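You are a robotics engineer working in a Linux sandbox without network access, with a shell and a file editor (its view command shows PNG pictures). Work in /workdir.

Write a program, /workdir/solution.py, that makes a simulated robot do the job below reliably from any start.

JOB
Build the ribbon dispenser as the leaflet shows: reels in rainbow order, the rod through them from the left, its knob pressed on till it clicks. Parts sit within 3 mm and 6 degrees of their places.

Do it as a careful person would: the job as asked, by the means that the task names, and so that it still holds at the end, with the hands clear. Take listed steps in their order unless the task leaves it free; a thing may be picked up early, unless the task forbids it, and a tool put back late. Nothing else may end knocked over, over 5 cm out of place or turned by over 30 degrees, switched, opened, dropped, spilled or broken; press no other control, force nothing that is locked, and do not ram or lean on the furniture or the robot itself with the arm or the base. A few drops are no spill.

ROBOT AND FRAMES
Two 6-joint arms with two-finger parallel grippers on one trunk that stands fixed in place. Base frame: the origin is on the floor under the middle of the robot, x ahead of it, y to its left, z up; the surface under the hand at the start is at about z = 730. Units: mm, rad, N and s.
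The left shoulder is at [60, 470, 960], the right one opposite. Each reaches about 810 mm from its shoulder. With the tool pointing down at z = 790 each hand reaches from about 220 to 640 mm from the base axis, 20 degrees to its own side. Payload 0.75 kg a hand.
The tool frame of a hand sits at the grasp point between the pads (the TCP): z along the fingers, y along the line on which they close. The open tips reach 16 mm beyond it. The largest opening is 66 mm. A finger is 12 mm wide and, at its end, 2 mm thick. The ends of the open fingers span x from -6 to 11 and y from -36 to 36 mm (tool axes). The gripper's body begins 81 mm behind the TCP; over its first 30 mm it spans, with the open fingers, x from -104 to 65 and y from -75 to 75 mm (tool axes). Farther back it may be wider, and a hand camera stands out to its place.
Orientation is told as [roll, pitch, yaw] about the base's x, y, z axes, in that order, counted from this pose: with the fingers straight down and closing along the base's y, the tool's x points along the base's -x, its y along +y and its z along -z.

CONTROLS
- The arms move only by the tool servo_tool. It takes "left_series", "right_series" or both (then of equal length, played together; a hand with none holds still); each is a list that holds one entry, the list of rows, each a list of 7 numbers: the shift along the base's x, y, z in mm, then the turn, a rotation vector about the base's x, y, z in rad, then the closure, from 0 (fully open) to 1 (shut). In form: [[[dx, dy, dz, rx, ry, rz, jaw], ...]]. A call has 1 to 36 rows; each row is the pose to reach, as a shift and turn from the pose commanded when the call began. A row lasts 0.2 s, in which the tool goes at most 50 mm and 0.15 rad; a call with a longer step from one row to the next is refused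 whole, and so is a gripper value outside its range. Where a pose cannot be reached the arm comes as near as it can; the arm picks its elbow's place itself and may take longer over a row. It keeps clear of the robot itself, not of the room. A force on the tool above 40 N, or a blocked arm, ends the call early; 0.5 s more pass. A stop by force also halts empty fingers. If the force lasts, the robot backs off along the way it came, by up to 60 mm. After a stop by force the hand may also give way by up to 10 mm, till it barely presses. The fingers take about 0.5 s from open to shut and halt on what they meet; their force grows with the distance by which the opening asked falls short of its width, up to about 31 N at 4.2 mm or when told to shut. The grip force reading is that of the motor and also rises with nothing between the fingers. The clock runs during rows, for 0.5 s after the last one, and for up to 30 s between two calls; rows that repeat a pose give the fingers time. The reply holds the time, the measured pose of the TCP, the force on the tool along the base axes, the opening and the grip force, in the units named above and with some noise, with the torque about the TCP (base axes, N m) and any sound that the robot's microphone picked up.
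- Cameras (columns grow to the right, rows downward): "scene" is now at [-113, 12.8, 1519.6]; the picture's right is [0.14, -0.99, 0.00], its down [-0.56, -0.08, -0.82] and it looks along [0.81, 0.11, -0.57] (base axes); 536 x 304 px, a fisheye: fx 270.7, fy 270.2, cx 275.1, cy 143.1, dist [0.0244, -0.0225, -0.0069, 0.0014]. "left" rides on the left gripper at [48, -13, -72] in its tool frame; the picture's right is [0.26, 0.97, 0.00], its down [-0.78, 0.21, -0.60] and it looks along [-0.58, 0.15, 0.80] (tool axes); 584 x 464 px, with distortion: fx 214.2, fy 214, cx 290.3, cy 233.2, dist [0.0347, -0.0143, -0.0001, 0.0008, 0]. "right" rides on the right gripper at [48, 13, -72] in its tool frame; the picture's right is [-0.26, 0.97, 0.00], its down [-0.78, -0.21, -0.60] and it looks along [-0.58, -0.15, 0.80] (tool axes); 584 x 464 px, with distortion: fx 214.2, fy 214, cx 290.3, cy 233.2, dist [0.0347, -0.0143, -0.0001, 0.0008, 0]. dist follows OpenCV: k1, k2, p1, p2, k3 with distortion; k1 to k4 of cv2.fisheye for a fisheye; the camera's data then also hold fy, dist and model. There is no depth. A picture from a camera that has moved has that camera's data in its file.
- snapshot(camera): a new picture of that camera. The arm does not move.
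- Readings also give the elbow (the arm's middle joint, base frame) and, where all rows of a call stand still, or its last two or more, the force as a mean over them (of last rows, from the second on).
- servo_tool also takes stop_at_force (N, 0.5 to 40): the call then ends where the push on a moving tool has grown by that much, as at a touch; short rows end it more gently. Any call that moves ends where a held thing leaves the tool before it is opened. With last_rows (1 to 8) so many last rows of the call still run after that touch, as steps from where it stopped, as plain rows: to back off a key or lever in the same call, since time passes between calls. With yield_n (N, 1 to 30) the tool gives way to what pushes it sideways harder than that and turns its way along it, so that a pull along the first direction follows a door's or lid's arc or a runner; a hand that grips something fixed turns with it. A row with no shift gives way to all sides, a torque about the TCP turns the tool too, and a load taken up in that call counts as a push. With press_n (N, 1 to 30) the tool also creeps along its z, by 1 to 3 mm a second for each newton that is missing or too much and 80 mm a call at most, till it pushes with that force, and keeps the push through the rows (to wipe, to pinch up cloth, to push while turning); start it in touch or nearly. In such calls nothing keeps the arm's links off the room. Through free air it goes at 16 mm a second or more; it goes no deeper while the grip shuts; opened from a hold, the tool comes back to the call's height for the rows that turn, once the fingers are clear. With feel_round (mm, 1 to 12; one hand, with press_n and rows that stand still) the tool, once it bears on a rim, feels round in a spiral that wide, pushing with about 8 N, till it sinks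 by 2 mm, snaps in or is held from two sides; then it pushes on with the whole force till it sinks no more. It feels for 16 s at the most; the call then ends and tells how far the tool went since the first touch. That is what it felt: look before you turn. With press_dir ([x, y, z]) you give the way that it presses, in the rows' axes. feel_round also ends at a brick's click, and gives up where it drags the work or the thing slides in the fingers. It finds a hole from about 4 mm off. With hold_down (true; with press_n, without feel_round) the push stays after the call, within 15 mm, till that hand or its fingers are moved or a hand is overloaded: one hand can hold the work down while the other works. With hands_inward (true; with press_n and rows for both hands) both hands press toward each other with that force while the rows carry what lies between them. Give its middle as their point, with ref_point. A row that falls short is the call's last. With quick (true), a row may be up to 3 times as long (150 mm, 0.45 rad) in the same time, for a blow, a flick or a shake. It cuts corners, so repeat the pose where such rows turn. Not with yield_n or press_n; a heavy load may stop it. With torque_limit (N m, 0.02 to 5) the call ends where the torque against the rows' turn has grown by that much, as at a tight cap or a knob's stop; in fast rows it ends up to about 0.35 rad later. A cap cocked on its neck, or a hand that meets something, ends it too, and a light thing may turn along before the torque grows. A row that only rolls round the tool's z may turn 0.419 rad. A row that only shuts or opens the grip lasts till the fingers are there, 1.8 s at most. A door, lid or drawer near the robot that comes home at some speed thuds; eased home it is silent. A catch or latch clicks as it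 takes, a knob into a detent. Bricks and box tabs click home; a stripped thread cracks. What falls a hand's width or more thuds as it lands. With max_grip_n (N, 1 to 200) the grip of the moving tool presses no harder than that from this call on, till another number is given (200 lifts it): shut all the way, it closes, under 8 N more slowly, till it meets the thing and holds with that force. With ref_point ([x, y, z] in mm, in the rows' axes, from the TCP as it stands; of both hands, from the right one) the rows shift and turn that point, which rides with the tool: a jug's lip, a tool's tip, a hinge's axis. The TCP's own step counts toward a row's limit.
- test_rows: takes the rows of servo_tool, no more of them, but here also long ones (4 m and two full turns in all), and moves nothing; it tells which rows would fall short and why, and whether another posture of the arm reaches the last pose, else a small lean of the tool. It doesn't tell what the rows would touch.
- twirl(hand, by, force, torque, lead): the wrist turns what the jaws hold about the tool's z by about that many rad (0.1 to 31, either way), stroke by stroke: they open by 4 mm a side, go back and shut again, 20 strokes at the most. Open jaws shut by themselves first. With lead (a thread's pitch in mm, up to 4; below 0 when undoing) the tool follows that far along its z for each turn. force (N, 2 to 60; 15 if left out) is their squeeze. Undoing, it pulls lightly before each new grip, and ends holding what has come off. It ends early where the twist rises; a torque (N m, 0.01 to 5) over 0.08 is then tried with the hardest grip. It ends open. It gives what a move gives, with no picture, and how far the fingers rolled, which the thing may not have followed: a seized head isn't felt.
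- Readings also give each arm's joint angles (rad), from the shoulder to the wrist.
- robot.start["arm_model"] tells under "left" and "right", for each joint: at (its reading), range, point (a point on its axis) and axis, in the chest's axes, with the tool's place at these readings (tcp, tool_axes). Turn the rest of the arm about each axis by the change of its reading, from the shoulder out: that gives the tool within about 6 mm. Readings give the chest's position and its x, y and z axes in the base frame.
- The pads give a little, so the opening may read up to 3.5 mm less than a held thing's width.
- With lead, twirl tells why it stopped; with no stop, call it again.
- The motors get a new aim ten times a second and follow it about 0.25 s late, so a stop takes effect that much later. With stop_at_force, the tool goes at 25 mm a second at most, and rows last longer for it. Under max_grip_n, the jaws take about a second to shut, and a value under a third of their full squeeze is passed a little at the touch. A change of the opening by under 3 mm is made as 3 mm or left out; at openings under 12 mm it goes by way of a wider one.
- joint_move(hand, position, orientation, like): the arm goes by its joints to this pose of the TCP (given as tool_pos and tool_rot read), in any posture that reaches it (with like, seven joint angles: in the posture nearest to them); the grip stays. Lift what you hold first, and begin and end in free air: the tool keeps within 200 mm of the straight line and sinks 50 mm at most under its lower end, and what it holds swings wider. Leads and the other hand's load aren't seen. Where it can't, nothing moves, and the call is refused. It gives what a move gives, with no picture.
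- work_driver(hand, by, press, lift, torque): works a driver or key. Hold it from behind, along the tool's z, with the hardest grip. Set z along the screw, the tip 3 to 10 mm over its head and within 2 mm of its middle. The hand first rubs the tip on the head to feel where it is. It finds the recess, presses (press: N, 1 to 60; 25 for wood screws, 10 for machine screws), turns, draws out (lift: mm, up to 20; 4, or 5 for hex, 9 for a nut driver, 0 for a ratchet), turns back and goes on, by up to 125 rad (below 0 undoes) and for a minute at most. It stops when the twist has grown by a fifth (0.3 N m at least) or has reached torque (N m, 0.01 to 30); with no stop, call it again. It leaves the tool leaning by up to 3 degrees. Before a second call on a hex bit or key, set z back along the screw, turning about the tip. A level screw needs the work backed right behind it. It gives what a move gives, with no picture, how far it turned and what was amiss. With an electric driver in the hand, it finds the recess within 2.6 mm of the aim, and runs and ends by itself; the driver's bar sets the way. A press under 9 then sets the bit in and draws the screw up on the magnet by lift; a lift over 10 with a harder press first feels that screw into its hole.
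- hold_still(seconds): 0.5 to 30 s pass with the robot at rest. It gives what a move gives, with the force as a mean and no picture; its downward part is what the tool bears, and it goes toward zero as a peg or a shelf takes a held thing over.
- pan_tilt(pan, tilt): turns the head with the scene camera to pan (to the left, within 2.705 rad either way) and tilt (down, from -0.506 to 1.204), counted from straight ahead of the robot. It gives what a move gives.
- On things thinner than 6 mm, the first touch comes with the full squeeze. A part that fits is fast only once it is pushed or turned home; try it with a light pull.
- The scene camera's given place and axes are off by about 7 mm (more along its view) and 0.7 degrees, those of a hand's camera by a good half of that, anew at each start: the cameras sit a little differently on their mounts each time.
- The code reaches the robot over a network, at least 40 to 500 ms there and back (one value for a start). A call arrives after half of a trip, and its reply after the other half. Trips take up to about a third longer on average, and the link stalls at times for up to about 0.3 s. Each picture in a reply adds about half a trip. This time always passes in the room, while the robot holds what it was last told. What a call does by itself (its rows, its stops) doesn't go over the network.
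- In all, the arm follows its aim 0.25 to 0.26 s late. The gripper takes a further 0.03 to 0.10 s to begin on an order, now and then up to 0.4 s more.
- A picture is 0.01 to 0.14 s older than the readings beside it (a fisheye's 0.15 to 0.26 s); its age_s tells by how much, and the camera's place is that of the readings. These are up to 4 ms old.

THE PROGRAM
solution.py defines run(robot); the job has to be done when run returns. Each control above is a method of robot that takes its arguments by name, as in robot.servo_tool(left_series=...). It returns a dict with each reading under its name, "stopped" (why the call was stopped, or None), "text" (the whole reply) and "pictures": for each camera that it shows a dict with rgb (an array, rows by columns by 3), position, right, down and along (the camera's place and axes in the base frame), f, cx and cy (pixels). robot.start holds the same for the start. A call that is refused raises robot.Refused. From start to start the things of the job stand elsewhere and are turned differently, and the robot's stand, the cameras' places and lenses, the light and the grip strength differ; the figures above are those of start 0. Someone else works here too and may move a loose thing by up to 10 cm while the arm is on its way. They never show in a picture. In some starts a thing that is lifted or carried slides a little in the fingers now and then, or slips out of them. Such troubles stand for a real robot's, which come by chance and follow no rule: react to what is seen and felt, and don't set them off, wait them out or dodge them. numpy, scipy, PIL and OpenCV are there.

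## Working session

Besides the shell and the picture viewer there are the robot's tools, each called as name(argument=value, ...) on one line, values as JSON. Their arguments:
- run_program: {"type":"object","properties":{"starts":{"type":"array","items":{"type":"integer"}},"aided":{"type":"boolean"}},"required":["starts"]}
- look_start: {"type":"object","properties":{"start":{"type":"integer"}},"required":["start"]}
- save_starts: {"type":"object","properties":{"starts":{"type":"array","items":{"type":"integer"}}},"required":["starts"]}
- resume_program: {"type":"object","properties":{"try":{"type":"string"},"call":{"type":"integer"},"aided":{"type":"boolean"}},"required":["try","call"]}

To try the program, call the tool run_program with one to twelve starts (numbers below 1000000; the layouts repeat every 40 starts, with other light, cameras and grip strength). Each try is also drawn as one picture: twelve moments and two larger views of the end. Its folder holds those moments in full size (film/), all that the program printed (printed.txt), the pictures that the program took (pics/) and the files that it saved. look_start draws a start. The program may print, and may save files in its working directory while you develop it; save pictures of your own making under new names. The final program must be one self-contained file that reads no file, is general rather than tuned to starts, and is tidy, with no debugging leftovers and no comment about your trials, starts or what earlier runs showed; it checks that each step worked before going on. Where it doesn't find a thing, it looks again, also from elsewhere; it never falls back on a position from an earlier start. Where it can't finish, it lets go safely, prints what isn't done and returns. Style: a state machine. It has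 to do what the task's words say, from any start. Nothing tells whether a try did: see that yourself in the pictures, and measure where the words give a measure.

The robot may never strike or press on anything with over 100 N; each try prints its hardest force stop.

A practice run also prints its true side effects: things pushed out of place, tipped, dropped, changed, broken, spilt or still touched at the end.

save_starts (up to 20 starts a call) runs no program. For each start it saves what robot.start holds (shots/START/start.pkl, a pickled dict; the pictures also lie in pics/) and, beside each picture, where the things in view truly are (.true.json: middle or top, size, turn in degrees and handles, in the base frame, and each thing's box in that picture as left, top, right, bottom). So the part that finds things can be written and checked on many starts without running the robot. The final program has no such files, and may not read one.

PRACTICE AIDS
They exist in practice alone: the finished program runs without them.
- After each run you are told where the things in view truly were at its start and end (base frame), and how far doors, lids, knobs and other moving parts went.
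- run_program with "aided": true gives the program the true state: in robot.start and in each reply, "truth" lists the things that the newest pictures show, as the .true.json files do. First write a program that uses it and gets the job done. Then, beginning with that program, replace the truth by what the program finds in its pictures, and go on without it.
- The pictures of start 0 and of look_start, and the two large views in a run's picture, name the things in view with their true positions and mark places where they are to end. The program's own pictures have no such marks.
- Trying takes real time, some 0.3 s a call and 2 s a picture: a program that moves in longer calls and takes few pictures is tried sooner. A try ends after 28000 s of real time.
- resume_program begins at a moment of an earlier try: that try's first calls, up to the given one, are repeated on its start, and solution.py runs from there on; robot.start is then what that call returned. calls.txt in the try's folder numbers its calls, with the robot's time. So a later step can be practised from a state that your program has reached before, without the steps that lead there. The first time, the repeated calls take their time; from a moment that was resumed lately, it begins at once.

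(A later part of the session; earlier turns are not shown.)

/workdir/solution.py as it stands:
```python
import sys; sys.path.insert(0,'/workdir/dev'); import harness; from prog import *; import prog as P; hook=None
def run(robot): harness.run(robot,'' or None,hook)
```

```bash
cd /workdir; cat src/c_vision.py src/d_search.py
```

```text
# ---------------------------------------------------------------- seeing

CREASE = 0.87
OUTLINE_DOUBT = 0.3


def cast(eye, rays, bodies):
    """First hit of unit rays on (shape, pose) bodies: its distance, body, colour and normal."""
    reach = np.full(len(rays), np.inf)
    which = np.full(len(rays), -1)
    colour = np.zeros((len(rays), 3))
    normal = np.zeros((len(rays), 3))
    for number, (shape, frame) in enumerate(bodies):
        origin, local = carry(inverse(frame), eye), rays @ frame[:3, :3]
        offsets = shape.middles - origin
        along = offsets @ local.T
        beyond = ((offsets ** 2).sum(1) - shape.radii ** 2)[:, None]
        close = (beyond < 0) | ((along > 0) & (along ** 2 > beyond))
        for i in np.flatnonzero(close.any(1)):
            planes, chosen = shape.pieces[i].planes, np.flatnonzero(close[i])
            slope = local[chosen] @ planes[:, :3].T + 1e-12
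            cross = -(planes[:, :3] @ origin + planes[:, 3]) / slope
            entries = np.where(slope < 0, cross, -np.inf)
            face, entry = entries.argmax(1), entries.max(1)
            hit = (entry < np.where(slope > 0, cross, np.inf).min(1)) & (entry > 0) & (entry < reach[chosen])
            chosen = chosen[hit]
            reach[chosen], which[chosen], colour[chosen] = entry[hit], number, shape.colours[i]
            normal[chosen] = planes[face[hit], :3] @ frame[:3, :3].T
    return reach, which, colour, normal


def tint(rgb):
    """Hue and saturation as a vector that does not depend on brightness."""
    logs = np.log(np.maximum(rgb, 0) + 8.0)
    return logs - logs.mean(-1, keepdims=True)


class View:
    """A picture with its lens. Image points are those of an ideal pinhole camera, counted from its axis."""

    def __init__(self, picture):
        self.rgb = np.asarray(picture["rgb"], np.float32)
        self.f = picture["f"]
        self.scale = np.array([picture["f"], picture["fy"]])
        self.centre = np.array([picture["cx"], picture["cy"]])
        self.dist = np.asarray(picture["dist"], float)
        self.fisheye = picture["model"] == "fisheye"
        axes = nearest_rotation(np.c_[picture["right"], picture["down"], picture["along"]])
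        self.given = pose(picture["position"], axes)
        self.pose = self.covariance = self.located = self.neutral = self.light = None
        self.arm = self.angles = self.tool = self.fingers = None

    def pixels(self, points):
        flat, k = points / self.f, self.dist
        x, y = flat[..., 0], flat[..., 1]
        r2 = x * x + y * y
        if self.fisheye:
            r = np.sqrt(r2) + 1e-9
            t = np.arctan(r)
            bent = flat * (t * (1 + k[0] * t ** 2 + k[1] * t ** 4 + k[2] * t ** 6 + k[3] * t ** 8) / r)[..., None]
        else:
            capped = np.minimum(r2, 3.6)
            gain = 1 + k[0] * capped + k[1] * capped ** 2 + k[4] * capped ** 3
            bent = np.stack([x * gain + 2 * k[2] * x * y + k[3] * (r2 + 2 * x * x),
                             y * gain + k[2] * (r2 + 2 * y * y) + 2 * k[3] * x * y], -1)
        return bent * self.scale + self.centre

    def project(self, points):
        """Image points and depths of points in the board frame."""
        local = (points - self.pose[:3, 3]) @ self.pose[:3, :3]
        return self.f * local[..., :2] / np.maximum(local[..., 2:], 1e-3), local[..., 2]

    def rays(self, points):
        return unit(np.c_[points, np.full(len(points), self.f)]) @ self.pose[:3, :3].T

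    def shows(self, points, depth, margin=5):
        pixels = self.pixels(np.clip(points, -2000, 2000))
        inside = (pixels > margin) & (pixels < np.array(self.rgb.shape[1::-1]) - 1 - margin)
        return inside.all(-1) & (depth > 8)

    def sample(self, points):
        pixels = self.pixels(points).astype(np.float32)
        grid = pixels.reshape(len(points), -1, 2)
        found = cv2.remap(self.rgb, grid, None, cv2.INTER_LINEAR, borderMode=cv2.BORDER_REPLICATE)
        return found.reshape(*pixels.shape[:-1], 3)

    def across(self, points, tangents):
        """Image points, image normals and depths of samples on edges."""
        spots, depth = self.project(points)
        way = unit(self.project(points + 0.05 * tangents)[0] - spots)
        return spots, np.c_[-way[:, 1], way[:, 0]], depth

    def profiles(self, spots, normals, reach, length):
        """Colours along each normal in half pixels, averaged along the edge."""
        offsets = np.arange(-reach, reach + 0.1, 0.5)
        ways = np.c_[normals[:, 1], -normals[:, 0]]
        along = np.linspace(-length, length, 2 * round(length) + 1)
        points = (spots[:, None, None] + offsets[:, None, None] * normals[:, None, None]
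                  + along[:, None] * ways[:, None, None])
        return offsets, self.sample(points).mean(2)

    def pull(self, points, normals):
        """How far each image point moves along its normal per mm that its point moves."""
        spots, depth = self.project(points)
        local = np.c_[self.f * normals, -(spots * normals).sum(1)] / np.maximum(depth, 1)[:, None]
        return local @ self.pose[:3, :3].T


def peaks(offsets, response, floor):
    """Local maxima of each row: their places to a fraction of a pixel, and their heights."""
    a, b, c = response[:, :-2], response[:, 1:-1], response[:, 2:]
    found = (b > a) & (b >= c) & (b > floor)
    places = offsets[1:-1] + 0.25 * (a - c) / np.minimum(a - 2 * b + c, -1e-9) * found
    return places, b * found


class Traces:
    """Samples on the model's lines in one view, each with the lines in the picture that it may match.

    Outward is +1 or -1 where a sample's normal leaves or enters its body's outline."""

    def __init__(self, points, spots, normals, places, merits, trust=0.0, outward=0):
        order = np.argsort(-merits * np.exp(-(places / max(np.abs(places).max(initial=1), 1)) ** 2), axis=1)[:, :4]
        self.points, self.normals, self.trust = points, normals, trust
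        self.outward = np.broadcast_to(outward, len(points))
        self.places = np.take_along_axis(places, order, 1) + (spots * normals).sum(1)[:, None]
        self.merits = np.take_along_axis(merits, order, 1)

    def match(self, view, points, width):
        """Each sample's way to its best line in pixels, and the weight of that match."""
        gaps = self.places - (view.project(points)[0] * self.normals).sum(1)[:, None]
        weights = self.merits / (1 + (gaps / width) ** 2) ** 2
        best = weights.argmax(1)[:, None]
        return np.take_along_axis(gaps, best, 1)[:, 0], np.take_along_axis(weights, best, 1)[:, 0]


def no_traces():
    return Traces(np.empty((0, 3)), np.empty((0, 2)), np.empty((0, 2)), np.empty((0, 4)), np.empty((0, 4)))


def thinned(spots, normals, cell):
    """Indices of one sample per image cell and direction."""
    heading = np.round(np.arctan2(normals[:, 1], normals[:, 0]) * 4 / np.pi) % 4
    keys = np.c_[np.floor(spots / cell), heading] @ [8192, 4, 1]
    return np.unique(keys, return_index=True)[1]


def edge_traces(view, traced, bodies, reach, cell=3.0):
    """Traces of the visible edges of the bodies with the given indices."""
    eye, rows = view.pose[:3, 3], []
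    for number in traced:
        shape, frame = bodies[number]
        edges = shape.edges
        sight = unit(carry(inverse(frame), eye) - edges[:, :3])
        first, second = (sight * edges[:, 6:9]).sum(1), (sight * edges[:, 9:]).sum(1)
        sharp = (edges[:, 6:9] * edges[:, 9:]).sum(1) < CREASE
        keep = ((first * second < 0) | (sharp & (first > 0))) & (np.abs((sight * edges[:, 3:6]).sum(1)) < 0.96)
        rows.append(np.c_[carry(frame, edges[keep, :3]), edges[keep, 3:6] @ frame[:3, :3].T])
    rows = np.vstack(rows)
    spots, normals, depth = view.across(rows[:, :3], rows[:, 3:])
    keep = view.shows(spots, depth)
    points, spots, normals = rows[keep, :3], spots[keep], normals[keep]
    distance = np.linalg.norm(points - eye, axis=1)
    keep = cast(eye, view.rays(spots), bodies)[0] > distance - 1.5
    keep = np.flatnonzero(keep)[thinned(spots[keep], normals[keep], cell)]
    if len(keep) == 0:
        return no_traces()
    points, spots, normals, distance = points[keep], spots[keep], normals[keep], distance[keep]

    steps = np.array([-3.2, -1.0, 1.0, 3.2])
    beside = (spots[:, None] + steps[:, None] * normals[:, None]).reshape(-1, 2)
    far, which, colour, facing = (a.reshape(len(spots), 4, -1) for a in cast(eye, view.rays(beside), bodies))
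    finger = (colour == COLOURS["black"]).all(2) & (far[..., 0] < distance[:, None] + 3)
    unknown = np.isinf(far[:, 1:3, 0]).any(1)
    shade = colour * (0.75 + 0.25 * facing[..., 2:])
    hue = np.where(unknown[:, None], 0, tint(colour[:, 2]) - tint(colour[:, 1]))
    light = np.where(unknown, 0, np.log((shade[:, 2].sum(1) + 1) / (shade[:, 1].sum(1) + 1)))
    distinct = (colour[:, 1] != colour[:, 2]).any(1)
    crease = (facing[:, 1] * facing[:, 2]).sum(1) < CREASE
    crowded = (colour[:, 0] != colour[:, 1]).any(1) | (colour[:, 2] != colour[:, 3]).any(1)
    trust = np.where(distinct, 1.0, 0.4 * crease) * np.where(crowded, 0.35, 1.0) * ~finger.any(1)
    keep = trust > 0
    if not keep.any():
        return no_traces()
    points, spots, normals, hue, light, trust = (a[keep] for a in (points, spots, normals, hue, light, trust))
    outward = np.isin(which[keep, 1:3, 0], traced) @ [1, -1]

    offsets, colours = view.profiles(spots, normals, reach + 3, 1.5)
    slope = 2 * gaussian_filter1d(colours, 1.6, axis=1, order=1, mode="nearest")
    relative = (slope / (colours + 8))[:, 1:-1]
    places, heights = peaks(offsets, np.linalg.norm(slope, axis=2), 1.5)
    strength = np.linalg.norm(relative, axis=2)
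    merits = (heights > 0) * (np.abs(places) <= reach) * strength ** 2 / (strength ** 2 + 0.07 ** 2)
    hue_size = np.linalg.norm(hue, axis=1)[:, None]
    hue_seen = (relative * unit(hue)[:, None]).sum(2) / (hue_size * 0.06 + 1e-9)
    merits *= np.where(hue_size > 0.2, np.clip(hue_seen, 0.05, 1), 1)
    merits *= np.where((np.abs(light) > 0.55)[:, None] & (relative.sum(2) * light[:, None] < 0), 0.25, 1)
    return Traces(points, spots, normals, places, merits * trust[:, None], trust.sum(), outward)


def grid_samples():
    xs, ys = (np.arange(low + GRID_PITCH, high - 1, GRID_PITCH) for low, high in (MAT[:2], MAT[2:]))
    parts = (0.28 * GRID_PITCH, 0.5 * GRID_PITCH, 0.72 * GRID_PITCH)
    along_y = [(x, y + d, 0, *Y) for x in xs for y in ys[:-1] for d in parts]
    return np.array(along_y + [(x + d, y, 0, *X) for x in xs[:-1] for y in ys for d in parts])


GRID = grid_samples()


def grid_traces(view, bodies, reach):
    """Traces of the thin lines on the mat."""
    points, tangents = GRID[:, :3], GRID[:, 3:]
    spots, normals, depth = view.across(points, tangents)
    pitch = np.abs((view.pull(points, normals) * np.cross(tangents, Z)).sum(1)) * GRID_PITCH
    keep = np.flatnonzero(view.shows(spots, depth, 8) & (pitch > 9))
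    keep = keep[thinned(spots[keep], normals[keep], 6)]
    beside = (spots[keep, None] + np.array([-4, 4])[:, None] * normals[keep, None]).reshape(-1, 2)
    colour = cast(view.pose[:3, 3], view.rays(beside), bodies)[2].reshape(-1, 2, 3)
    keep = keep[(colour == COLOURS["mat"]).all((1, 2))]
    if len(keep) == 0:
        return no_traces()
    offsets, colours = view.profiles(spots[keep], normals[keep], reach + 5, 3.5)
    grey = np.log(colours.mean(2) + 8)
    places, heights = peaks(offsets, -4 * gaussian_filter1d(grey, 2.6, axis=1, order=2, mode="nearest"), 0.002)
    smooth = gaussian_filter1d(grey, 1.5, axis=1, mode="nearest")
    even = np.abs(np.roll(smooth, 7, 1) - np.roll(smooth, -7, 1))[:, 1:-1] < 0.1
    within = np.abs(places) <= np.minimum(reach, pitch[keep, None] / 2)
    merits = even * within * heights ** 2 / (heights ** 2 + 0.008 ** 2)
    return Traces(points[keep], spots[keep], normals[keep], places, merits)


def solve(frame, prior, covariance, terms, reach, rounds=4):
    """Robust least squares for one pose; terms(frame, width) gives the rows, gaps and weights of the matches.

    The rows' last column allows for outlines that all look a little wider or narrower than they are."""
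    stiffness = block_diag(np.linalg.inv(covariance), OUTLINE_DOUBT ** -2)
    for width in np.geomspace(max(0.45 * reach, 0.7), max(0.2 * reach, 0.7), rounds):
        rows, gaps, weights = terms(frame, width)
        weights = weights / (1.3 * width) ** 2
        information = rows.T @ (rows * weights[:, None]) + stiffness
        change = np.linalg.solve(information, rows.T @ (gaps * weights) + stiffness[:, :6] @ difference(prior, frame))
        frame = nudged(frame, change[:6])
    return frame, np.linalg.inv(information)[:6, :6]


def fit_camera(view, bodies, prior, covariance, reaches, start=None):
    """Sets the view's pose from the mat's lines and the first two bodies, the board and the base.

    Returns the score of the matches, and the share of the edges that match plus that of the mat's lines."""
    view.pose = prior if start is None else start
    for reach in reaches:
        sets = [edge_traces(view, [0, 1], bodies, reach, 3.0 if reach < 5 else 6.0)]
        if reach < 10:
            sets.append(grid_traces(view, bodies, reach))

        def terms(frame, width):
            view.pose = frame
            parts = []
            for traces in sets:
                pull = -view.pull(traces.points, traces.normals)
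                rows = np.c_[pull, np.cross(traces.points - frame[:3, 3], pull), traces.outward]
                parts.append((rows, *traces.match(view, traces.points, width)))
            return [np.concatenate(column) for column in zip(*parts)]

        view.pose, view.covariance = solve(view.pose, prior, covariance, terms, reach)
    matched = [traces.match(view, traces.points, 1.0)[1].sum() for traces in sets]
    return sum(matched), matched[0] / (sets[0].trust + 5) + matched[1] / (len(sets[1].points) + 20)


def fit_body(shape, sights, prior, covariance, reaches, start=None):
    """Pose of a shape from (view, other bodies, carrier pose) sights, in the frame of its carrier.

    Returns the pose, its covariance, and the score and share of matches."""
    frame = prior if start is None else start
    for reach in reaches:
        sets = []
        for view, bodies, carrier in sights:
            traces = edge_traces(view, [0], [(shape, carrier @ frame)] + bodies, reach, 2.0)
            sets.append((view, carrier, traces, carry(inverse(carrier @ frame), traces.points)))

        def terms(frame, width):
            parts = []
            for view, carrier, traces, local in sets:
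                points = carry(carrier @ frame, local)
                pull = view.pull(points, traces.normals) @ carrier[:3, :3]
                rows = np.c_[pull, np.cross(local @ frame[:3, :3].T, pull), traces.outward]
                parts.append((rows, *traces.match(view, points, width)))
            return [np.concatenate(column) for column in zip(*parts)]

        frame, result = solve(frame, prior, covariance, terms, reach)
    score = terms(frame, 1.0)[2].sum()
    return frame, result, score, score / (sum(traces.trust for _, _, traces, _ in sets) + 3)


# ---------------------------------------------------------------- searching

POOR_SHARE, FAIR_SHARE, SURE_SHARE = 0.3, 0.45, 0.52
GOOD_COLOUR = 0.45
LEAST_MATCH, FAIR_MATCH, SURE_MATCH = 0.64, 0.8, 0.93
BOARD_SLIDE = spread((8, 8, 0), (0, 0, 1))


def softened(view, sigma):
    """A copy of the view with a blurred picture."""
    result = copy.copy(view)
    result.rgb = cv2.GaussianBlur(view.rgb, (0, 0), sigma)
    return result


def correlation(a, b, valid):
    count = valid.sum(-1, keepdims=True) + 1e-9
    a, b = ((v - (v * valid).sum(-1, keepdims=True) / count) * valid for v in (a, b))
    return (a * b).sum(-1) / np.sqrt((a * a).sum(-1) * (b * b).sum(-1) + 1e-9)


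def match_board(view, camera, bodies, shifts, yaws, grain):
    """Slides the kit's pattern of colour and light over the picture; gives the best camera pose and its match."""
    eye = camera[:3, 3]
    ground = np.array(list(itertools.product(np.arange(MAT[0] - 30, MAT[1] + 31, grain),
                                             np.arange(MAT[2] - 30, MAT[3] + 31, grain), [-6.0])))
    rays = unit(ground - eye)
    distance, which, colour, _ = cast(eye, rays, bodies)
    points = np.where(which[:, None] < 0, ground, eye + rays * np.nan_to_num(distance, posinf=0)[:, None])
    mat, table = (colour == COLOURS["mat"]).all(1), which < 0
    chroma = np.minimum(np.linalg.norm(tint(colour), axis=1), 0.8) * ~table
    soft = softened(view, 0.4 * grain * view.f / np.linalg.norm(eye))
    results = []
    for yaw, group in itertools.product(yaws, np.array_split(shifts, len(shifts) // 200 + 1)):
        soft.pose = turned_about(camera, eye, yaw * Z)
        spots, depth = soft.project(points - group[:, None])
        seen = soft.sample(spots)
        valid = soft.shows(spots, depth) & (seen.max(2) > 45)
        hues, ground_seen = tint(seen), (valid & mat)[..., None]
        hues -= (hues * ground_seen).sum(1, keepdims=True) / (ground_seen.sum(1, keepdims=True) + 1e-9)
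        scores = (0.75 * correlation(np.minimum(np.linalg.norm(hues, axis=2), 0.6), chroma, valid & ~table)
                  + 0.25 * correlation(np.log(seen.mean(2) + 8), table, valid & (mat | table)))
        scores *= np.minimum(valid.mean(1) / 0.4, 1)
        results.append((scores.max(), shifted(soft.pose, group[scores.argmax()])))
    return max(results, key=lambda result: result[0])[::-1]


def lattice(half_x, half_y, step):
    return np.array(list(itertools.product(np.arange(-half_x, half_x + 0.1, step),
                                           np.arange(-half_y, half_y + 0.1, step), [0.0])))


def find_board(view, bodies):
    """The board's rough pose in the robot's frame from a head picture, and how well it matches."""
    camera = shifted(view.given, -np.array([450, 0, TABLE_HEIGHT + 6]))
    camera, _ = match_board(view, camera, bodies, lattice(180, 288, 18), [0], 16)
    camera, match = match_board(view, camera, bodies, lattice(18, 18, 6), np.radians([-8, -4, 0, 4, 8]), 10)
    return view.given @ inverse(camera), match


def image_doubt(view, camera, covariance):
    """How many pixels the kit may lie from where it is expected."""
    shift, angle = np.sqrt(np.trace(covariance[:3, :3])), np.sqrt(np.trace(covariance[3:, 3:]))
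    return view.f * (shift / max(camera[2, 3], 80) + angle)


def locate(view, bodies, prior, covariance):
    """Finds the view's pose, from ever wider starts while the match is in doubt; tells whether it is found."""
    draws, fits = np.random.default_rng(0), [(0, 0, prior, covariance)]

    def best():
        return max(fits, key=lambda fit: fit[0])

    def search_round(centre):
        for attempt in range(10):
            change = draws.normal(size=6) * np.r_[5, 5, 3, 0.012 + 0.4 * np.sqrt(np.diag(covariance)[3:])] * (attempt > 0)
            change[:3] -= np.cross(change[3:], -centre[2, 3] * Z)
            wide = 3 * (covariance + BOARD_SLIDE) + spread(2, 0.8)
            fits.append((*fit_camera(view, bodies, prior, wide, (16, 11, 7, 4, 2), nudged(centre, change)),
                         view.pose, view.covariance))
            if best()[1] > SURE_MATCH:
                break

    doubt = image_doubt(view, prior, covariance)
    if doubt < 6:
        score, match = fit_camera(view, bodies, prior, 3 * covariance + spread(0.8, 0.25), (6, 3, 2))
        fits.append((1.12 * score, match, view.pose, view.covariance))
    if doubt < 15 and best()[1] < SURE_MATCH:
        search_round(prior)
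    if best()[1] < FAIR_MATCH:
        centre = match_board(view, prior, bodies, lattice(48, 48, 8), np.radians([-6, -3, 0, 3, 6]), 12)[0]
        search_round(match_board(view, centre, bodies, lattice(6, 6, 3), np.radians([-1.5, 0, 1.5]), 7)[0])
    _, match, view.pose, view.covariance = best()
    return match > LEAST_MATCH


def balance(view, bodies):
    """Notes the mat's tint and light in a located view; colours are judged against them."""
    spots, depth = view.project(GRID[::3, :3] + [6, 6, 0])
    spots = spots[view.shows(spots, depth)]
    mat = (cast(view.pose[:3, 3], view.rays(spots), bodies)[2] == COLOURS["mat"]).all(1)
    seen = view.sample(spots[mat]) if mat.sum() > 10 else np.full((1, 3), 100.0)
    view.neutral, view.light = np.median(tint(seen), 0), np.median(seen.mean(1))


def resembles(view, seen, colours):
    """Which of the seen colours may be those of the model."""
    hues, wanted = tint(seen) - view.neutral, tint(np.asarray(colours, float))
    size, light = np.linalg.norm(wanted, axis=-1), seen.mean(1) / view.light
    coloured = ((hues * unit(wanted)).sum(1) > 0.35 * size) & ((unit(hues) * unit(wanted)).sum(1) > 0.88) & (light > 0.25)
    return np.where(size > 0.15, coloured, (light > 1.3) & (np.linalg.norm(hues, axis=1) < 0.25))


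def face_colours(view, shape, frame, bodies):
    """The seen and the modelled colours on the visible faces of a shape."""
    spots, depth = view.project(carry(frame, shape.corners))
    low, high = np.clip(spots.min(0), -450, 450), np.clip(spots.max(0), -450, 450)
    spots = np.array(list(itertools.product(*np.linspace(low, high, 36).T)))
    spots = spots[view.shows(spots, np.full(len(spots), depth.max()))]
    _, which, colours, normals = cast(view.pose[:3, 3], view.rays(spots), [(shape, frame)] + bodies)
    shaded_white = (colours == COLOURS["white"]).all(1) & (normals[:, 2] < 0.5)
    keep = (which == 0) & (colours.max(1, initial=0) > 125) & ~shaded_white
    return (view.sample(spots[keep]) if keep.any() else np.empty((0, 3))), colours[keep]


def evidence_map(view, bodies, colour, height, step):
    """A plan of the table at a height: +1 where an unknown thing has the colour, -1 where it has not, 0 if hidden."""
    xs, ys = np.arange(MAT[0] - 25, MAT[1] + 90, step), np.arange(MAT[2] - 50, MAT[3] + 40, step)
    points = np.stack([*np.meshgrid(xs, ys, indexing="ij"), np.full((len(xs), len(ys)), height)], -1)
    spots, depth = view.project(points)
    valid = view.shows(spots, depth) & (depth < 420)
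    _, which, expected, _ = cast(view.pose[:3, 3], view.rays(spots[valid]), bodies)
    bare = (expected == COLOURS["mat"]).all(1) | ((which < 0) & (colour != "white"))
    alike = resembles(view, softened(view, 0.7).sample(spots)[valid], COLOURS[colour])
    evidence = np.zeros(valid.shape, np.float32)
    evidence[valid] = bare * np.where(alike, 1.0, -1.0)
    return evidence, points[0, 0]


def sightings(view, bodies, shape, colour, rests, step=2.5):
    """Likely poses of a thing lying somewhere in view, each with a score for how well its colour fills its outline."""
    eye, results = view.pose[:3, 3], []
    height = 8.0
    evidence, corner = evidence_map(view, bodies, colour, height, step)
    blobs = cv2.morphologyEx((evidence > 0).astype(np.uint8), cv2.MORPH_OPEN, np.ones((3, 3), np.uint8))
    _, _, stats, centres = cv2.connectedComponentsWithStats(blobs)
    evidence = cv2.copyMakeBorder(evidence, 100, 100, 100, 100, cv2.BORDER_CONSTANT)
    for blob in np.argsort(-stats[1:, cv2.CC_STAT_AREA])[:3] + 1:
        row, column = np.round(centres[blob, ::-1]).astype(int)
        spot = corner + step * np.array([row, column, 0])
        window = evidence[row + 20:row + 181, column + 20:column + 181]
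        for rest, yaw in itertools.product(rests, np.radians(np.arange(0, 360, 7.5))):
            frame = pose(rotation=turn(yaw * Z)) @ rest
            middle = carry(frame, shape.corners).mean(0)
            frame = shifted(frame, (eye + (spot - eye) * (eye[2] - middle[2]) / (eye[2] - height) - middle) * [1, 1, 0])
            stencil = np.zeros((121, 121), np.uint8)
            for piece in shape.pieces:
                rays = carry(frame, piece.corners) - eye
                flat = (eye + rays * (height - eye[2]) / rays[:, 2:] - spot)[:, 1::-1] / step + 60
                cv2.fillConvexPoly(stencil, cv2.convexHull(np.round(8 * flat).astype(np.int32)), 1, shift=3)
            rim = cv2.dilate(stencil, np.ones((7, 7), np.uint8)) - stencil
            scores = (cv2.matchTemplate(window, stencil.astype(np.float32), cv2.TM_CCORR)
                      - cv2.matchTemplate(np.maximum(window, 0), rim.astype(np.float32), cv2.TM_CCORR))
            _, score, _, (x, y) = cv2.minMaxLoc(scores)
            if score > 0.05 * stencil.sum():
                results.append((score, shifted(frame, step * np.array([y - 20, x - 20, 0]))))
    least = 0.5 * max((score for score, _ in results), default=0)
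    return [result for result in results if result[0] > least]
```

```bash
cd /workdir; cat dev/mk.sh; cat dev/harness.py 2>/dev/null | head -150; ls dev runs | head -200
```

```text
#!/bin/bash
# mk.sh [checkpoint glob] [hook file] : dev build;   mk.sh final : clean build
cd /workdir; cat src/[a-y]_*.py > dev/prog.py; python3 -m py_compile dev/prog.py || exit 1
if [ "$1" = final ]; then cp dev/prog.py solution.py; exit; fi
{ echo "import sys; sys.path.insert(0,'/workdir/dev'); import harness; from prog import *; import prog as P; hook=None"; [ -n "$2" ] && cat dev/$2; echo "def run(robot): harness.run(robot,'$1' or None,hook)"; } > solution.py
"""dev wrapper: logs calls, traces fits, checkpoints"""
import sys, os, pickle, time, shutil, traceback, glob, copy
import numpy as np
import prog as P
np.set_printoptions(precision=1,suppress=True,linewidth=200)
D=np.array([1,1,1,57.3,57.3,57.3])
class Link:
    def __init__(s,robot,n=0): s.r=robot; s.start=robot.start; s.Refused=robot.Refused; s.n=n; s.log=[]; s.t=0
    def __getattr__(s,name):
        if name.startswith('__'): raise AttributeError
        def f(**k):
            r=getattr(s.r,name)(**k); s.n+=1; s.t=r.get('t',s.t)
            s.log.append((s.n,name,k,{a:b for a,b in r.items() if a!='pictures'}))
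            if r.get('stopped'): say('STOPPED',r['stopped'])
            snd=[l for l in r['text'].split('\n') if 'sound' in l or 'heard' in l or 'click' in l or 'thud' in l]
            if snd: say('SOUND',snd)
            return r
        return f
    def __reduce__(s): return (int,())
L=None; TR=open('trace.txt','w'); FITS=[]
def say(*a): print('%3d %4.0f'%(L.n,L.t),*a,file=TR,flush=True)
P.say=say
def wrap(cls,name,after):
    f=getattr(cls,name)
    def g(*a,**k):
        r=f(*a,**k); after(r,*a,**k); return r
    setattr(cls,name,g)
def small(v):
    v=copy.copy(v); v.rgb=v.rgb.astype(np.uint8); v.arm=v.arm and v.arm.name; v.fingers=None; return v
def names(bodies):
    N={id(getattr(P,n)):n for n in('BOARD','BASE','CHEEK','ROD','KNOB','RAIL')}; N.update({id(s):'REELS["%s"]'%c for c,s in P.REELS.items()}); N.update({id(s):'FINGERS[%d]'%c for c,s in P.FINGERS.items()})
    return [(N.get(id(s)),f.copy()) for s,f in bodies]
def install():
    fc=P.fit_camera; last=[]
    def fit_camera(view,*a,**k): r=fc(view,*a,**k); last.append((r,view.pose)); return r
    P.fit_camera=fit_camera
    loc=P.locate
    def locate(view,bodies,prior,cov):
        t=time.time(); last.clear(); ok=loc(view,bodies,prior,cov); view.n=L.n
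        i=[p is view.pose for _,p in last]; i=i.index(True) if True in i else 0; d=P.difference(view.pose,prior)
        say('  cam' if ok and i==0 else '  CAM locate'+(' ok' if ok else ' FAILED'),'%.2f'%last[i][0][1],'%d/%d'%(i,len(last)),d*D,'s%.0f'%(d@np.linalg.solve(cov+6*view.covariance+P.spread(.7,.3),d)),'%.1fs'%(time.time()-t))
        os.makedirs('views',exist_ok=True); pickle.dump((small(view),names(bodies),prior,cov),open('views/%03d.pkl'%L.n,'wb')); return ok
    P.locate=locate
    wrap(P.Aim,'go',lambda r,a,*f: say('    aim short %.1f beside %.1f'%r,'trim',a.trim*D))
    fb=P.fit_body
    def fit_body(shape,sights,prior,cov,reaches,start=None):
        r=fb(shape,sights,prior,cov,reaches,start); nm=names([(shape,prior)])[0][0]
        say('    fit',nm,'%.0f %.2f'%r[2:],P.difference(r[0],prior)*D,'sd',np.sqrt(np.diag(r[1]))*D)
        FITS.append((L.n,nm,[(getattr(v,'n',0),names(b),c) for v,b,c in sights],prior,cov,reaches,r)); return r
    P.fit_body=fit_body
    wrap(P.Bench,'coloured',lambda r,*a: say('      colour %.2f'%r))
    wrap(P.Arm,'follow',lambda r,a,path,*x,**k: say('  move',a.name[0],len(path),'at',a.tool()[:3,3],'err',P.difference(a.tool(),a.tool(path[-1]))*D,'F',np.array(L.log[-1][3][a.name+'_force']).round().astype(int)))
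    wrap(P.Arm,'press',lambda r,a,pt,*st: say('  press',a.name[0],'err',P.difference(a.tool()@(a.held.grip if a.held else np.eye(4)),st[-1][0]@(a.held.grip if a.held else np.eye(4)))*D,'want',st[-1][1],'F',np.array(L.log[-1][3][a.name+'_force']).round().astype(int)))
    def stiff(r,a,*x,**k):
        r=L.log[-1][3]
        if not a.in_step: return
        T=a.commanded_pose(a.angles); J=np.array([P.difference(a.commanded_pose(a.angles+1e-5*e),T)/1e-5 for e in np.eye(6)]).T; J[:3]/=1000
        open('stiff.txt','a').write(' '.join(map(str,np.r_[(a.command-a.angles-a.friction.lead(a.linkage.forward(a.angles)[1],np.zeros(6)))*1000,J.T@np.r_[r[a.name+'_force'],r[a.name+'_ft_torque']]]))+'\n')
    wrap(P.Arm,'press',stiff); wrap(P.Arm,'follow',stiff)
    wrap(P.Arm,'set_opening',lambda r,a,o: say('  jaw',a.name[0],o,a.width))
    wrap(P.Job,'seen_in_place',lambda r,j,t,v: say('inspect',t.part.name,r,P.difference(t.part.pose,j.bench.base@t.place)[:3]))
    wrap(P.Bench,'spot',lambda r,b,p,v,*a: say('spot',p.name,r,len(v),r and p.middle(),r and p.pose[:3,1]))
    dr=P.drive
    def drive(c):
        try: dr(c)
        finally:
            if len(c)==2 and any(abs(a.force[1])>4 for a in c): say('force',max(abs(a.force[1]) for a in c),[a.tool()[:3,3] for a in c])
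    P.drive=drive
    pc=P.plan_carry
    def plan_carry(*a,**k):
        t=time.time(); p=pc(*a,**k)
        if p.arm: say('plan',p.arm.name,'%.1f'%p.cost,'take',np.round((p.start@p.grasp.pose)[:3,2]*10),'cam',np.round((p.start@p.grasp.pose)[:3,0]*10),'leave',np.round((p.end@p.grasp.pose)[:3,2]*10),'cam',np.round((p.end@p.grasp.pose)[:3,0]*10),p.end[:3,3],'tcp',p.grasp.pose[:3,3],'%.1fs'%(time.time()-t))
        return p
    P.plan_carry=plan_carry
    st=P.Job.step
    def step(job,state):
        say('STATE',state.__name__,getattr(job.part,'name',''))
        os.makedirs('ck',exist_ok=True); pickle.dump((job,state.__name__,L.n),open('ck/%03d_%s.pkl'%(L.n,state.__name__),'wb'))
        return st(job,state)
    P.Job.step=step
    def pr(*a): say('PRINT',*a); print(*a)
    P.print=pr
    P.Shape.__reduce__=lambda s:(shape_named,(names([(s,np.eye(4))])[0][0],))
    P.Kind.__reduce__=lambda s:(shape_named,([n for n in dir(P) if getattr(P,n) is s][0],))
def shape_named(n): return eval(n,vars(P))
class U(pickle.Unpickler):
    def find_class(s,m,n):
        try: return super().find_class(m,n)
        except AttributeError: return dict
def run(robot,resume=None,hook=None):
    global L
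    L=Link(robot); install(); shutil.copy(P.__file__,'prog.py.txt'); t=time.time()
    try:
        if resume:
            job,state,L.n=U(open(glob.glob('/workdir/runs/'+resume)[0],'rb')).load()
            new=job.leaflet()
            for a,b in zip(job.tasks,new):
                b.done=a.done
                if job.task is a: job.task=b
            job.tasks=new
            if not hasattr(job,'inspected'): job.inspected=True
            job.robot=job.bench.robot=L
            for a in job.bench.arms: a.robot=L; a.__dict__.setdefault('heard','')
            job.__dict__.setdefault('homes',{})
            state=getattr(job,state,None)
        else: job=P.Job(L); state=None
        if hook: state=hook(job,state) or state
        P.MOST_SETBACKS=int(getattr(job,'most',P.MOST_SETBACKS))
        job.run(state)
    finally:
        say('END real %.0f s'%(time.time()-t)); pickle.dump(L.log,open('log.pkl','wb')); pickle.dump(FITS,open('fits.pkl','wb'))
dev:
__pycache__
arm.pkl
base0.py
body.pkl
bound.pkl
crop.py
e1.py
ed.py
em.py
ex2.py
ex3.py
ex4.py
fing.pkl
fing.py
fr.py
h60.py
h61.py
harness.py
k1.py
k10.py
k11.py
k12.py
k13.py
k2.py
k3.py
k4.py
k5.py
k6.py
k7.py
k8.py
k9.py
kin0.py
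lg.py
lib.py
loc0.py
loc5.pkl
loc5b.pkl
mk.sh
mont.py
o0.txt
o1.txt
ov.py
prog.py
refine.py
sm.py
so.py
so2.py
sweep.py
t1.py
t10.py
t11.py
t12.py
t13.py
t14.py
t15.py
t16.py
t17.py
t18.py
t19.py
t2.py
t20.py
t21.py
t22.py
t23.py
t24.py
t25.py
t26.py
t26_0.pkl
t26_0.txt
t26_1.pkl
t26_1.txt
t27.py
t28.py
t3.py
t30.py
t31.py
t32.py
t33.py
t34.py
t35.py
t36.py
t37.py
t38.py
t39.py
t4.py
t40.py
t41.py
t42.py
t43.py
t44.py
t45.py
t46.py
t47.py
t48.py
t49.py
t5.py
t50.py
t51.py
t52.py
t6.py
t60.py
t61.py
t62.py
t63.py
t64.py
t65.py
t66.py
t7.py
t8.py
t9.py
tq.sh
tr.sh
trace.txt
u.py

runs:
002_start1
004_start0
005_start23
006_start23
007_start0
007_start7
008_start0
009_start0
010_start0
011_start0
012_start0
013_start0
014_start0
015_start0
016_start0
017_start0
018_start0
019_start0
020_start0
021_start0
022_start0
023_start0
024_start0
025_start0
026_start0
027_start0
028_start2
028_start3
028_start9
029_start1
029_start10
029_start11
029_start13
029_start15
029_start18
029_start23
029_start27
029_start39
029_start4
029_start5
029_start6
030_start10
031_start10
032_start27
033_start10
034_start10
034_start12
034_start13
034_start18
034_start20
034_start23
034_start25
034_start27
034_start30
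034_start34
034_start38
034_start8
035_start13
035_start14
035_start16
035_start17
035_start18
035_start19
035_start20
035_start21
035_start22
035_start25
035_start34
035_start38
036_start13
037_start13
037_start14
037_start24
037_start26
037_start28
037_start29
037_start31
037_start32
037_start33
037_start34
037_start35
037_start36
038_start32
```

```bash
cd /workdir; cat dev/t66.py dev/t65.py dev/t64.py dev/ed.py dev/h60.py dev/h61.py
```

```text
import sys,glob,pickle,os,numpy as np,time
os.chdir('/tmp'); sys.path.insert(0,'/workdir/dev')
import prog as P, harness as H
from prog import *
np.set_printoptions(precision=1,suppress=True)
def B(b): return [(eval(n),f) for n,f in b if n!='ROD']
for d in sorted(glob.glob('/workdir/runs/'+sys.argv[1]+'*')):
    for ck in sorted(glob.glob(d+'/ck/*_back_rod.pkl'))[:4]:
        job,st,n=H.U(open(ck,'rb')).load(); b=job.bench; rod=b.rod
        V=sorted(int(os.path.basename(f)[:-4]) for f in glob.glob(d+'/views/*')); ns=[n,min(k for k in V if k>n)]
        S=[]
        for k in ns:
            v,bod,_,_=pickle.load(open(f'{d}/views/{k:03d}.pkl','rb')); v.rgb=v.rgb.astype(np.float32); S.append((v,B(bod),np.eye(4)))
        bel=job.threaded(job.threaded(0)[1,3]-rod.pose[1,3]); o=''
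        for s in (S[:1],S[1:],S):
            fits=[fit_body(ROD,s,fr,rod.doubt(fr,(.7,2,.5),(.2,.2,.3)),(7,4,2)) for fr in [shifted(bel,a*Y) for a in (0,3,-3,6,10,15)]]
            f=max(fits,key=lambda f:f[2]); o+=' | y %.1f (%.1f) %2.0f/%.2f'%(f[0][1,3],f[1][1,1]**.5,f[2],f[3])
        print(d[-7:],n,'was %.1f'%bel[1,3],o)
from lib import *
import collections
rng=np.random.default_rng(int(sys.argv[1])); tally=collections.defaultdict(lambda:[0,0,0,0]); kinds=sys.argv[3]
def solve_(job):
    o=[]
    for i in range(5):
        try: job.prepare()
        except Interrupted as e: return None
        o.append(job.plan.cost)
        if job.delivery!=job.set_down: return o
        job.part.pose=job.plan.end
t0=time.time()
while time.time()-t0<float(sys.argv[2]):
    s=int(rng.integers(40)); O=origin(s); job=Job(Fake(s)); b=job.bench
    for a in b.arms: a.place_board(pose(O))
    job.tasks=job.leaflet()
    r=[t for t in truth(s) if t['name']=='tie rail'][0]
    b.rail.pose=pose(np.array(r['centre'])-O,turn([0,0,np.radians(r['yaw']+90)]))
    pick=dict(zip('crdkt',[rng.integers(2),2+rng.integers(6),8,9,10])); pick=[pick[k] for k in kinds]
    for i,t in enumerate(job.tasks):
        p=t.part; job.task,job.part=t,p
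        if i in pick:
            home=p.middle(); p.pose=t.place; goal=p.middle()+(150*Y if p is b.rod else 0)
            for k,rest in enumerate(p.kind.rests):
                if (p.kind is CHEEK_KIND and k==0): continue
                for _ in range(200):
                    yaw=rng.uniform(0,6.3); p.pose=pose(rotation=turn(yaw*Z))@rest
                    m=home+rng.uniform()*(goal-home)+np.r_[rng.normal(0,45 if p.kind.round else 25,2),0]
                    p.pose=shifted(p.pose,(m-p.middle())*[1,1,0]); up=0
                    others=[(FIXTURES,pose())]+b.resting(p)[1:]
                    def hit(): return clearance(carry(p.pose,p.skin),others,2)<0.3 or any(clearance(carry(f,sh.corners),[(p.shape,p.pose)],2)<0.3 for sh,f in others)
                    while up<18 and hit(): p.pose=shifted(p.pose,Z); up+=1
                    if up==0 or (up<18 and not p.kind.round and k==(p.kind is CHEEK_KIND) and rng.uniform()<.3): break
                else: continue
                m=p.middle(); fr=p.pose; t1=time.time(); res=solve_(job); key=(p.name[-4:],k); tally[key][0]+=1; tally[key][1]+=res is None; tally[key][2]+=res is not None and len(res)>1; tally[key][3]=max(tally[key][3],round(time.time()-t1))
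                if res is None: print('FAIL',s,O[:2].astype(int),p.name,k,m.round(),'up',up,'yaw %.0f'%np.degrees(yaw),'first' if p.pose is fr else 'later',flush=True)
        p.pose=t.place
for k,v in sorted(tally.items()): print(k,v)
import sys,glob,pickle,os,numpy as np,time
os.chdir('/tmp'); sys.path.insert(0,'/workdir/dev')
import prog as P, harness as H
from prog import *
np.set_printoptions(precision=2,suppress=True)
d='/workdir/runs/040_start49'
job,st,n=H.U(open(d+'/ck/101_prepare.pkl','rb')).load(); b=job.bench; part=job.part
print(part.pose)
src,=job.stations([part.pose])
for arm in b.arms:
    for g in part.kind.grasps:
        for fr in src.frames:
            T=fr@g.pose
            if T[2,2]<-0.3 and g.width>50:
                pc=posture_cost(arm,T); cc=crowding_cost(T,g,src.obstacles)
                if pc<np.inf: print(arm.name,T[:3,2],T[:3,0],T[:3,3],'%.1f %.1f'%(pc,cc))
def sub(p,a,b):
    p='/workdir/src/'+p.replace('.py','')+'.py' if '/' not in p else p
    s=open(p).read(); assert s.count(a)==1,(p,s.count(a),a); open(p,'w').write(s.replace(a,b))
def span(p,a,b,new):
    p='/workdir/src/'+p.replace('.py','')+'.py' if '/' not in p else p
    s=open(p).read(); i=s.index(a); j=s.index(b,i+1) if b else len(s); open(p,'w').write(s[:i]+new+s[j:])
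def hook(job,state):
    import numpy as np
    np.set_printoptions(precision=1,suppress=True)
    bench,arm=job.bench,job.arm
    end=job.approach(30*Z)
    first,second=sorted((carry(c.pose,PEG_TIP*Z) for c in bench.cheeks),key=lambda p:-p@arm.tool()[:3,0])
    way=unit((second-first)*[1,1,0]); axes=end[:3,:3]
    sg=np.sign(axes[:,1]@way); tips=np.array([-sg*CHEEK_Y*Y,sg*CHEEK_Y*Y])
    def at(a,b):
        return pose(first+CHEEK_Y*way+(20+(a+b)/2)*Z, turn((b-a)/153*np.cross(way,Z))@axes)
    def run(name,pre,hover,drop,n,pace=5,lead=1):
        trim=np.zeros(6); out=[]
        def go(*fs):
            nonlocal trim
            arm.move(*(arm.holding(nudged(f,trim)) for f in fs),pace=pace,free=False)
            e=difference(fs[-1],arm.load())
            te=carry(arm.load(),tips)-carry(fs[-1],tips)
            return e,te
        for i in range(n):
            hs=[]
            for k in range(4):
                e,te=go(*[at(*p) for p in pre],at(*hover))
                trim=np.clip(trim+0.6*e,-np.repeat([3,.03],3),np.repeat([3,.03],3))
                hs.append(round(float(np.linalg.norm(te[lead,:2])),1))
                if hs[-1]<0.7: break
            h=te
            old=trim; trim=trim-0.6*e
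            e,te=go(at(*drop)); trim=old
            print(name,hs,'hover',h[lead],'drop near',te[0],'far',te[1])
    run('trans',[(1.5,9)],(-4.5,3),(-10.5,-3),10)
    run('rot',[(-5,7)],(-5,3),(-5,-4),10)
    run('mix',[(-2.5,7)],(-4.5,3),(-8,-4),10)
    return job.report
def hook(job,state):
    import numpy as np
    np.set_printoptions(precision=1,suppress=True)
    bench,arm=job.bench,job.arm
    sl=P.Bench.seen_load; wl=P.Bench.watch_lean; out=[]
    def holes(fr):
        H=carry(fr,[(0,76.5,0),(0,-76.5,0)])-5*Z
        return [min(H-q,key=np.linalg.norm) for q in job.pegs()]
    def seen(b,a,free=True):
        r=sl(b,a,free); h=holes(r); out.append('   drop %s %s'%tuple(h)); return r
    def lean(b,c,v):
        wl(b,c,v)
        if c is b.cheeks[1]: out.append('\n hover %s %s lean %.1f %.1f'%(*holes(v.tool@arm.held.grip),*[np.degrees(c.pose[1,2]) for c in b.cheeks]))
    P.Bench.seen_load=seen; P.Bench.watch_lean=lean
    for i in range(N):
        try:
            job.fit_rail(); job.level_rail(); out.append(' OK')
        except Interrupted as e: out.append(str(e))
        P.print(i,*out,'tcp',inverse(job.part.grip)[:3,3]); out.clear()
        job.plan.grip=job.part.grip
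        bench.unload(); arm.move(arm.holding(job.clear),pace=6,free=False)
    return job.report
N=6
```

```bash
cd /workdir; for d in runs/040_start*; do echo "== $d"; grep -B3 -E "inspect (rod|knob)" $d/trace.txt | grep -E "fit (ROD|KNOB)|inspect (rod|knob)" | awk '{ if ($3=="fit") printf "%s:%s/%s ", $4,$5,$6; else printf "%s | ", $5}'; echo; done
```

```text
== runs/040_start37
ROD:25/0.52 True | rod | ROD:29/0.49 True | KNOB:27/0.54 True | knob | ROD:33/0.57 True | KNOB:18/0.52 True | ROD:35/0.60 True | KNOB:20/0.67 True | 
== runs/040_start40
ROD:14/0.30 True | rod | ROD:42/0.62 True | KNOB:21/0.40 True | knob | ROD:31/0.58 True | KNOB:16/0.31 False | KNOB:31/0.58 True | knob | ROD:32/0.65 True | KNOB:18/0.61 True | ROD:32/0.55 True | KNOB:25/0.67 True | 
== runs/040_start41
ROD:10/0.21 False | ROD:21/0.46 True | rod | ROD:36/0.53 True | KNOB:30/0.62 True | knob | ROD:34/0.60 True | KNOB:22/0.69 True | ROD:33/0.58 True | KNOB:22/0.68 True | 
== runs/040_start42
ROD:11/0.22 False | ROD:18/0.38 True | rod | ROD:40/0.60 True | KNOB:35/0.64 True | knob | ROD:33/0.56 True | KNOB:19/0.62 True | ROD:33/0.58 True | KNOB:19/0.65 True | 
== runs/040_start43
ROD:29/0.59 True | rod | ROD:42/0.60 True | KNOB:33/0.64 True | knob | ROD:30/0.52 True | KNOB:17/0.54 True | ROD:34/0.57 True | KNOB:19/0.67 True | 
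== runs/040_start44
ROD:30/0.63 True | rod | ROD:33/0.54 True | KNOB:31/0.66 True | knob | ROD:30/0.59 True | KNOB:17/0.59 True | ROD:31/0.60 True | KNOB:16/0.60 True | 
== runs/040_start45
ROD:26/0.59 True | rod | ROD:34/0.61 True | KNOB:34/0.66 True | knob | ROD:27/0.56 True | KNOB:24/0.69 True | ROD:26/0.58 True | KNOB:21/0.69 True | 
== runs/040_start46
ROD:24/0.53 True | rod | ROD:41/0.59 True | KNOB:33/0.67 True | knob | ROD:38/0.64 True | KNOB:28/0.71 True | ROD:41/0.68 True | KNOB:22/0.73 True | 
== runs/040_start47
ROD:25/0.54 True | rod | ROD:39/0.66 True | KNOB:31/0.60 True | knob | ROD:30/0.64 True | KNOB:21/0.67 True | ROD:30/0.61 True | KNOB:21/0.63 True | 
== runs/040_start49

== runs/040_start51
ROD:27/0.59 True | rod | ROD:31/0.55 True | KNOB:31/0.62 True | knob | ROD:27/0.53 True | KNOB:27/0.66 True | ROD:29/0.56 True | KNOB:27/0.64 True | 
== runs/040_start55
ROD:32/0.64 True | rod | ROD:31/0.51 True | KNOB:29/0.58 True | knob | ROD:23/0.47 True | KNOB:18/0.61 True | ROD:25/0.59 True | KNOB:19/0.62 True | 
```

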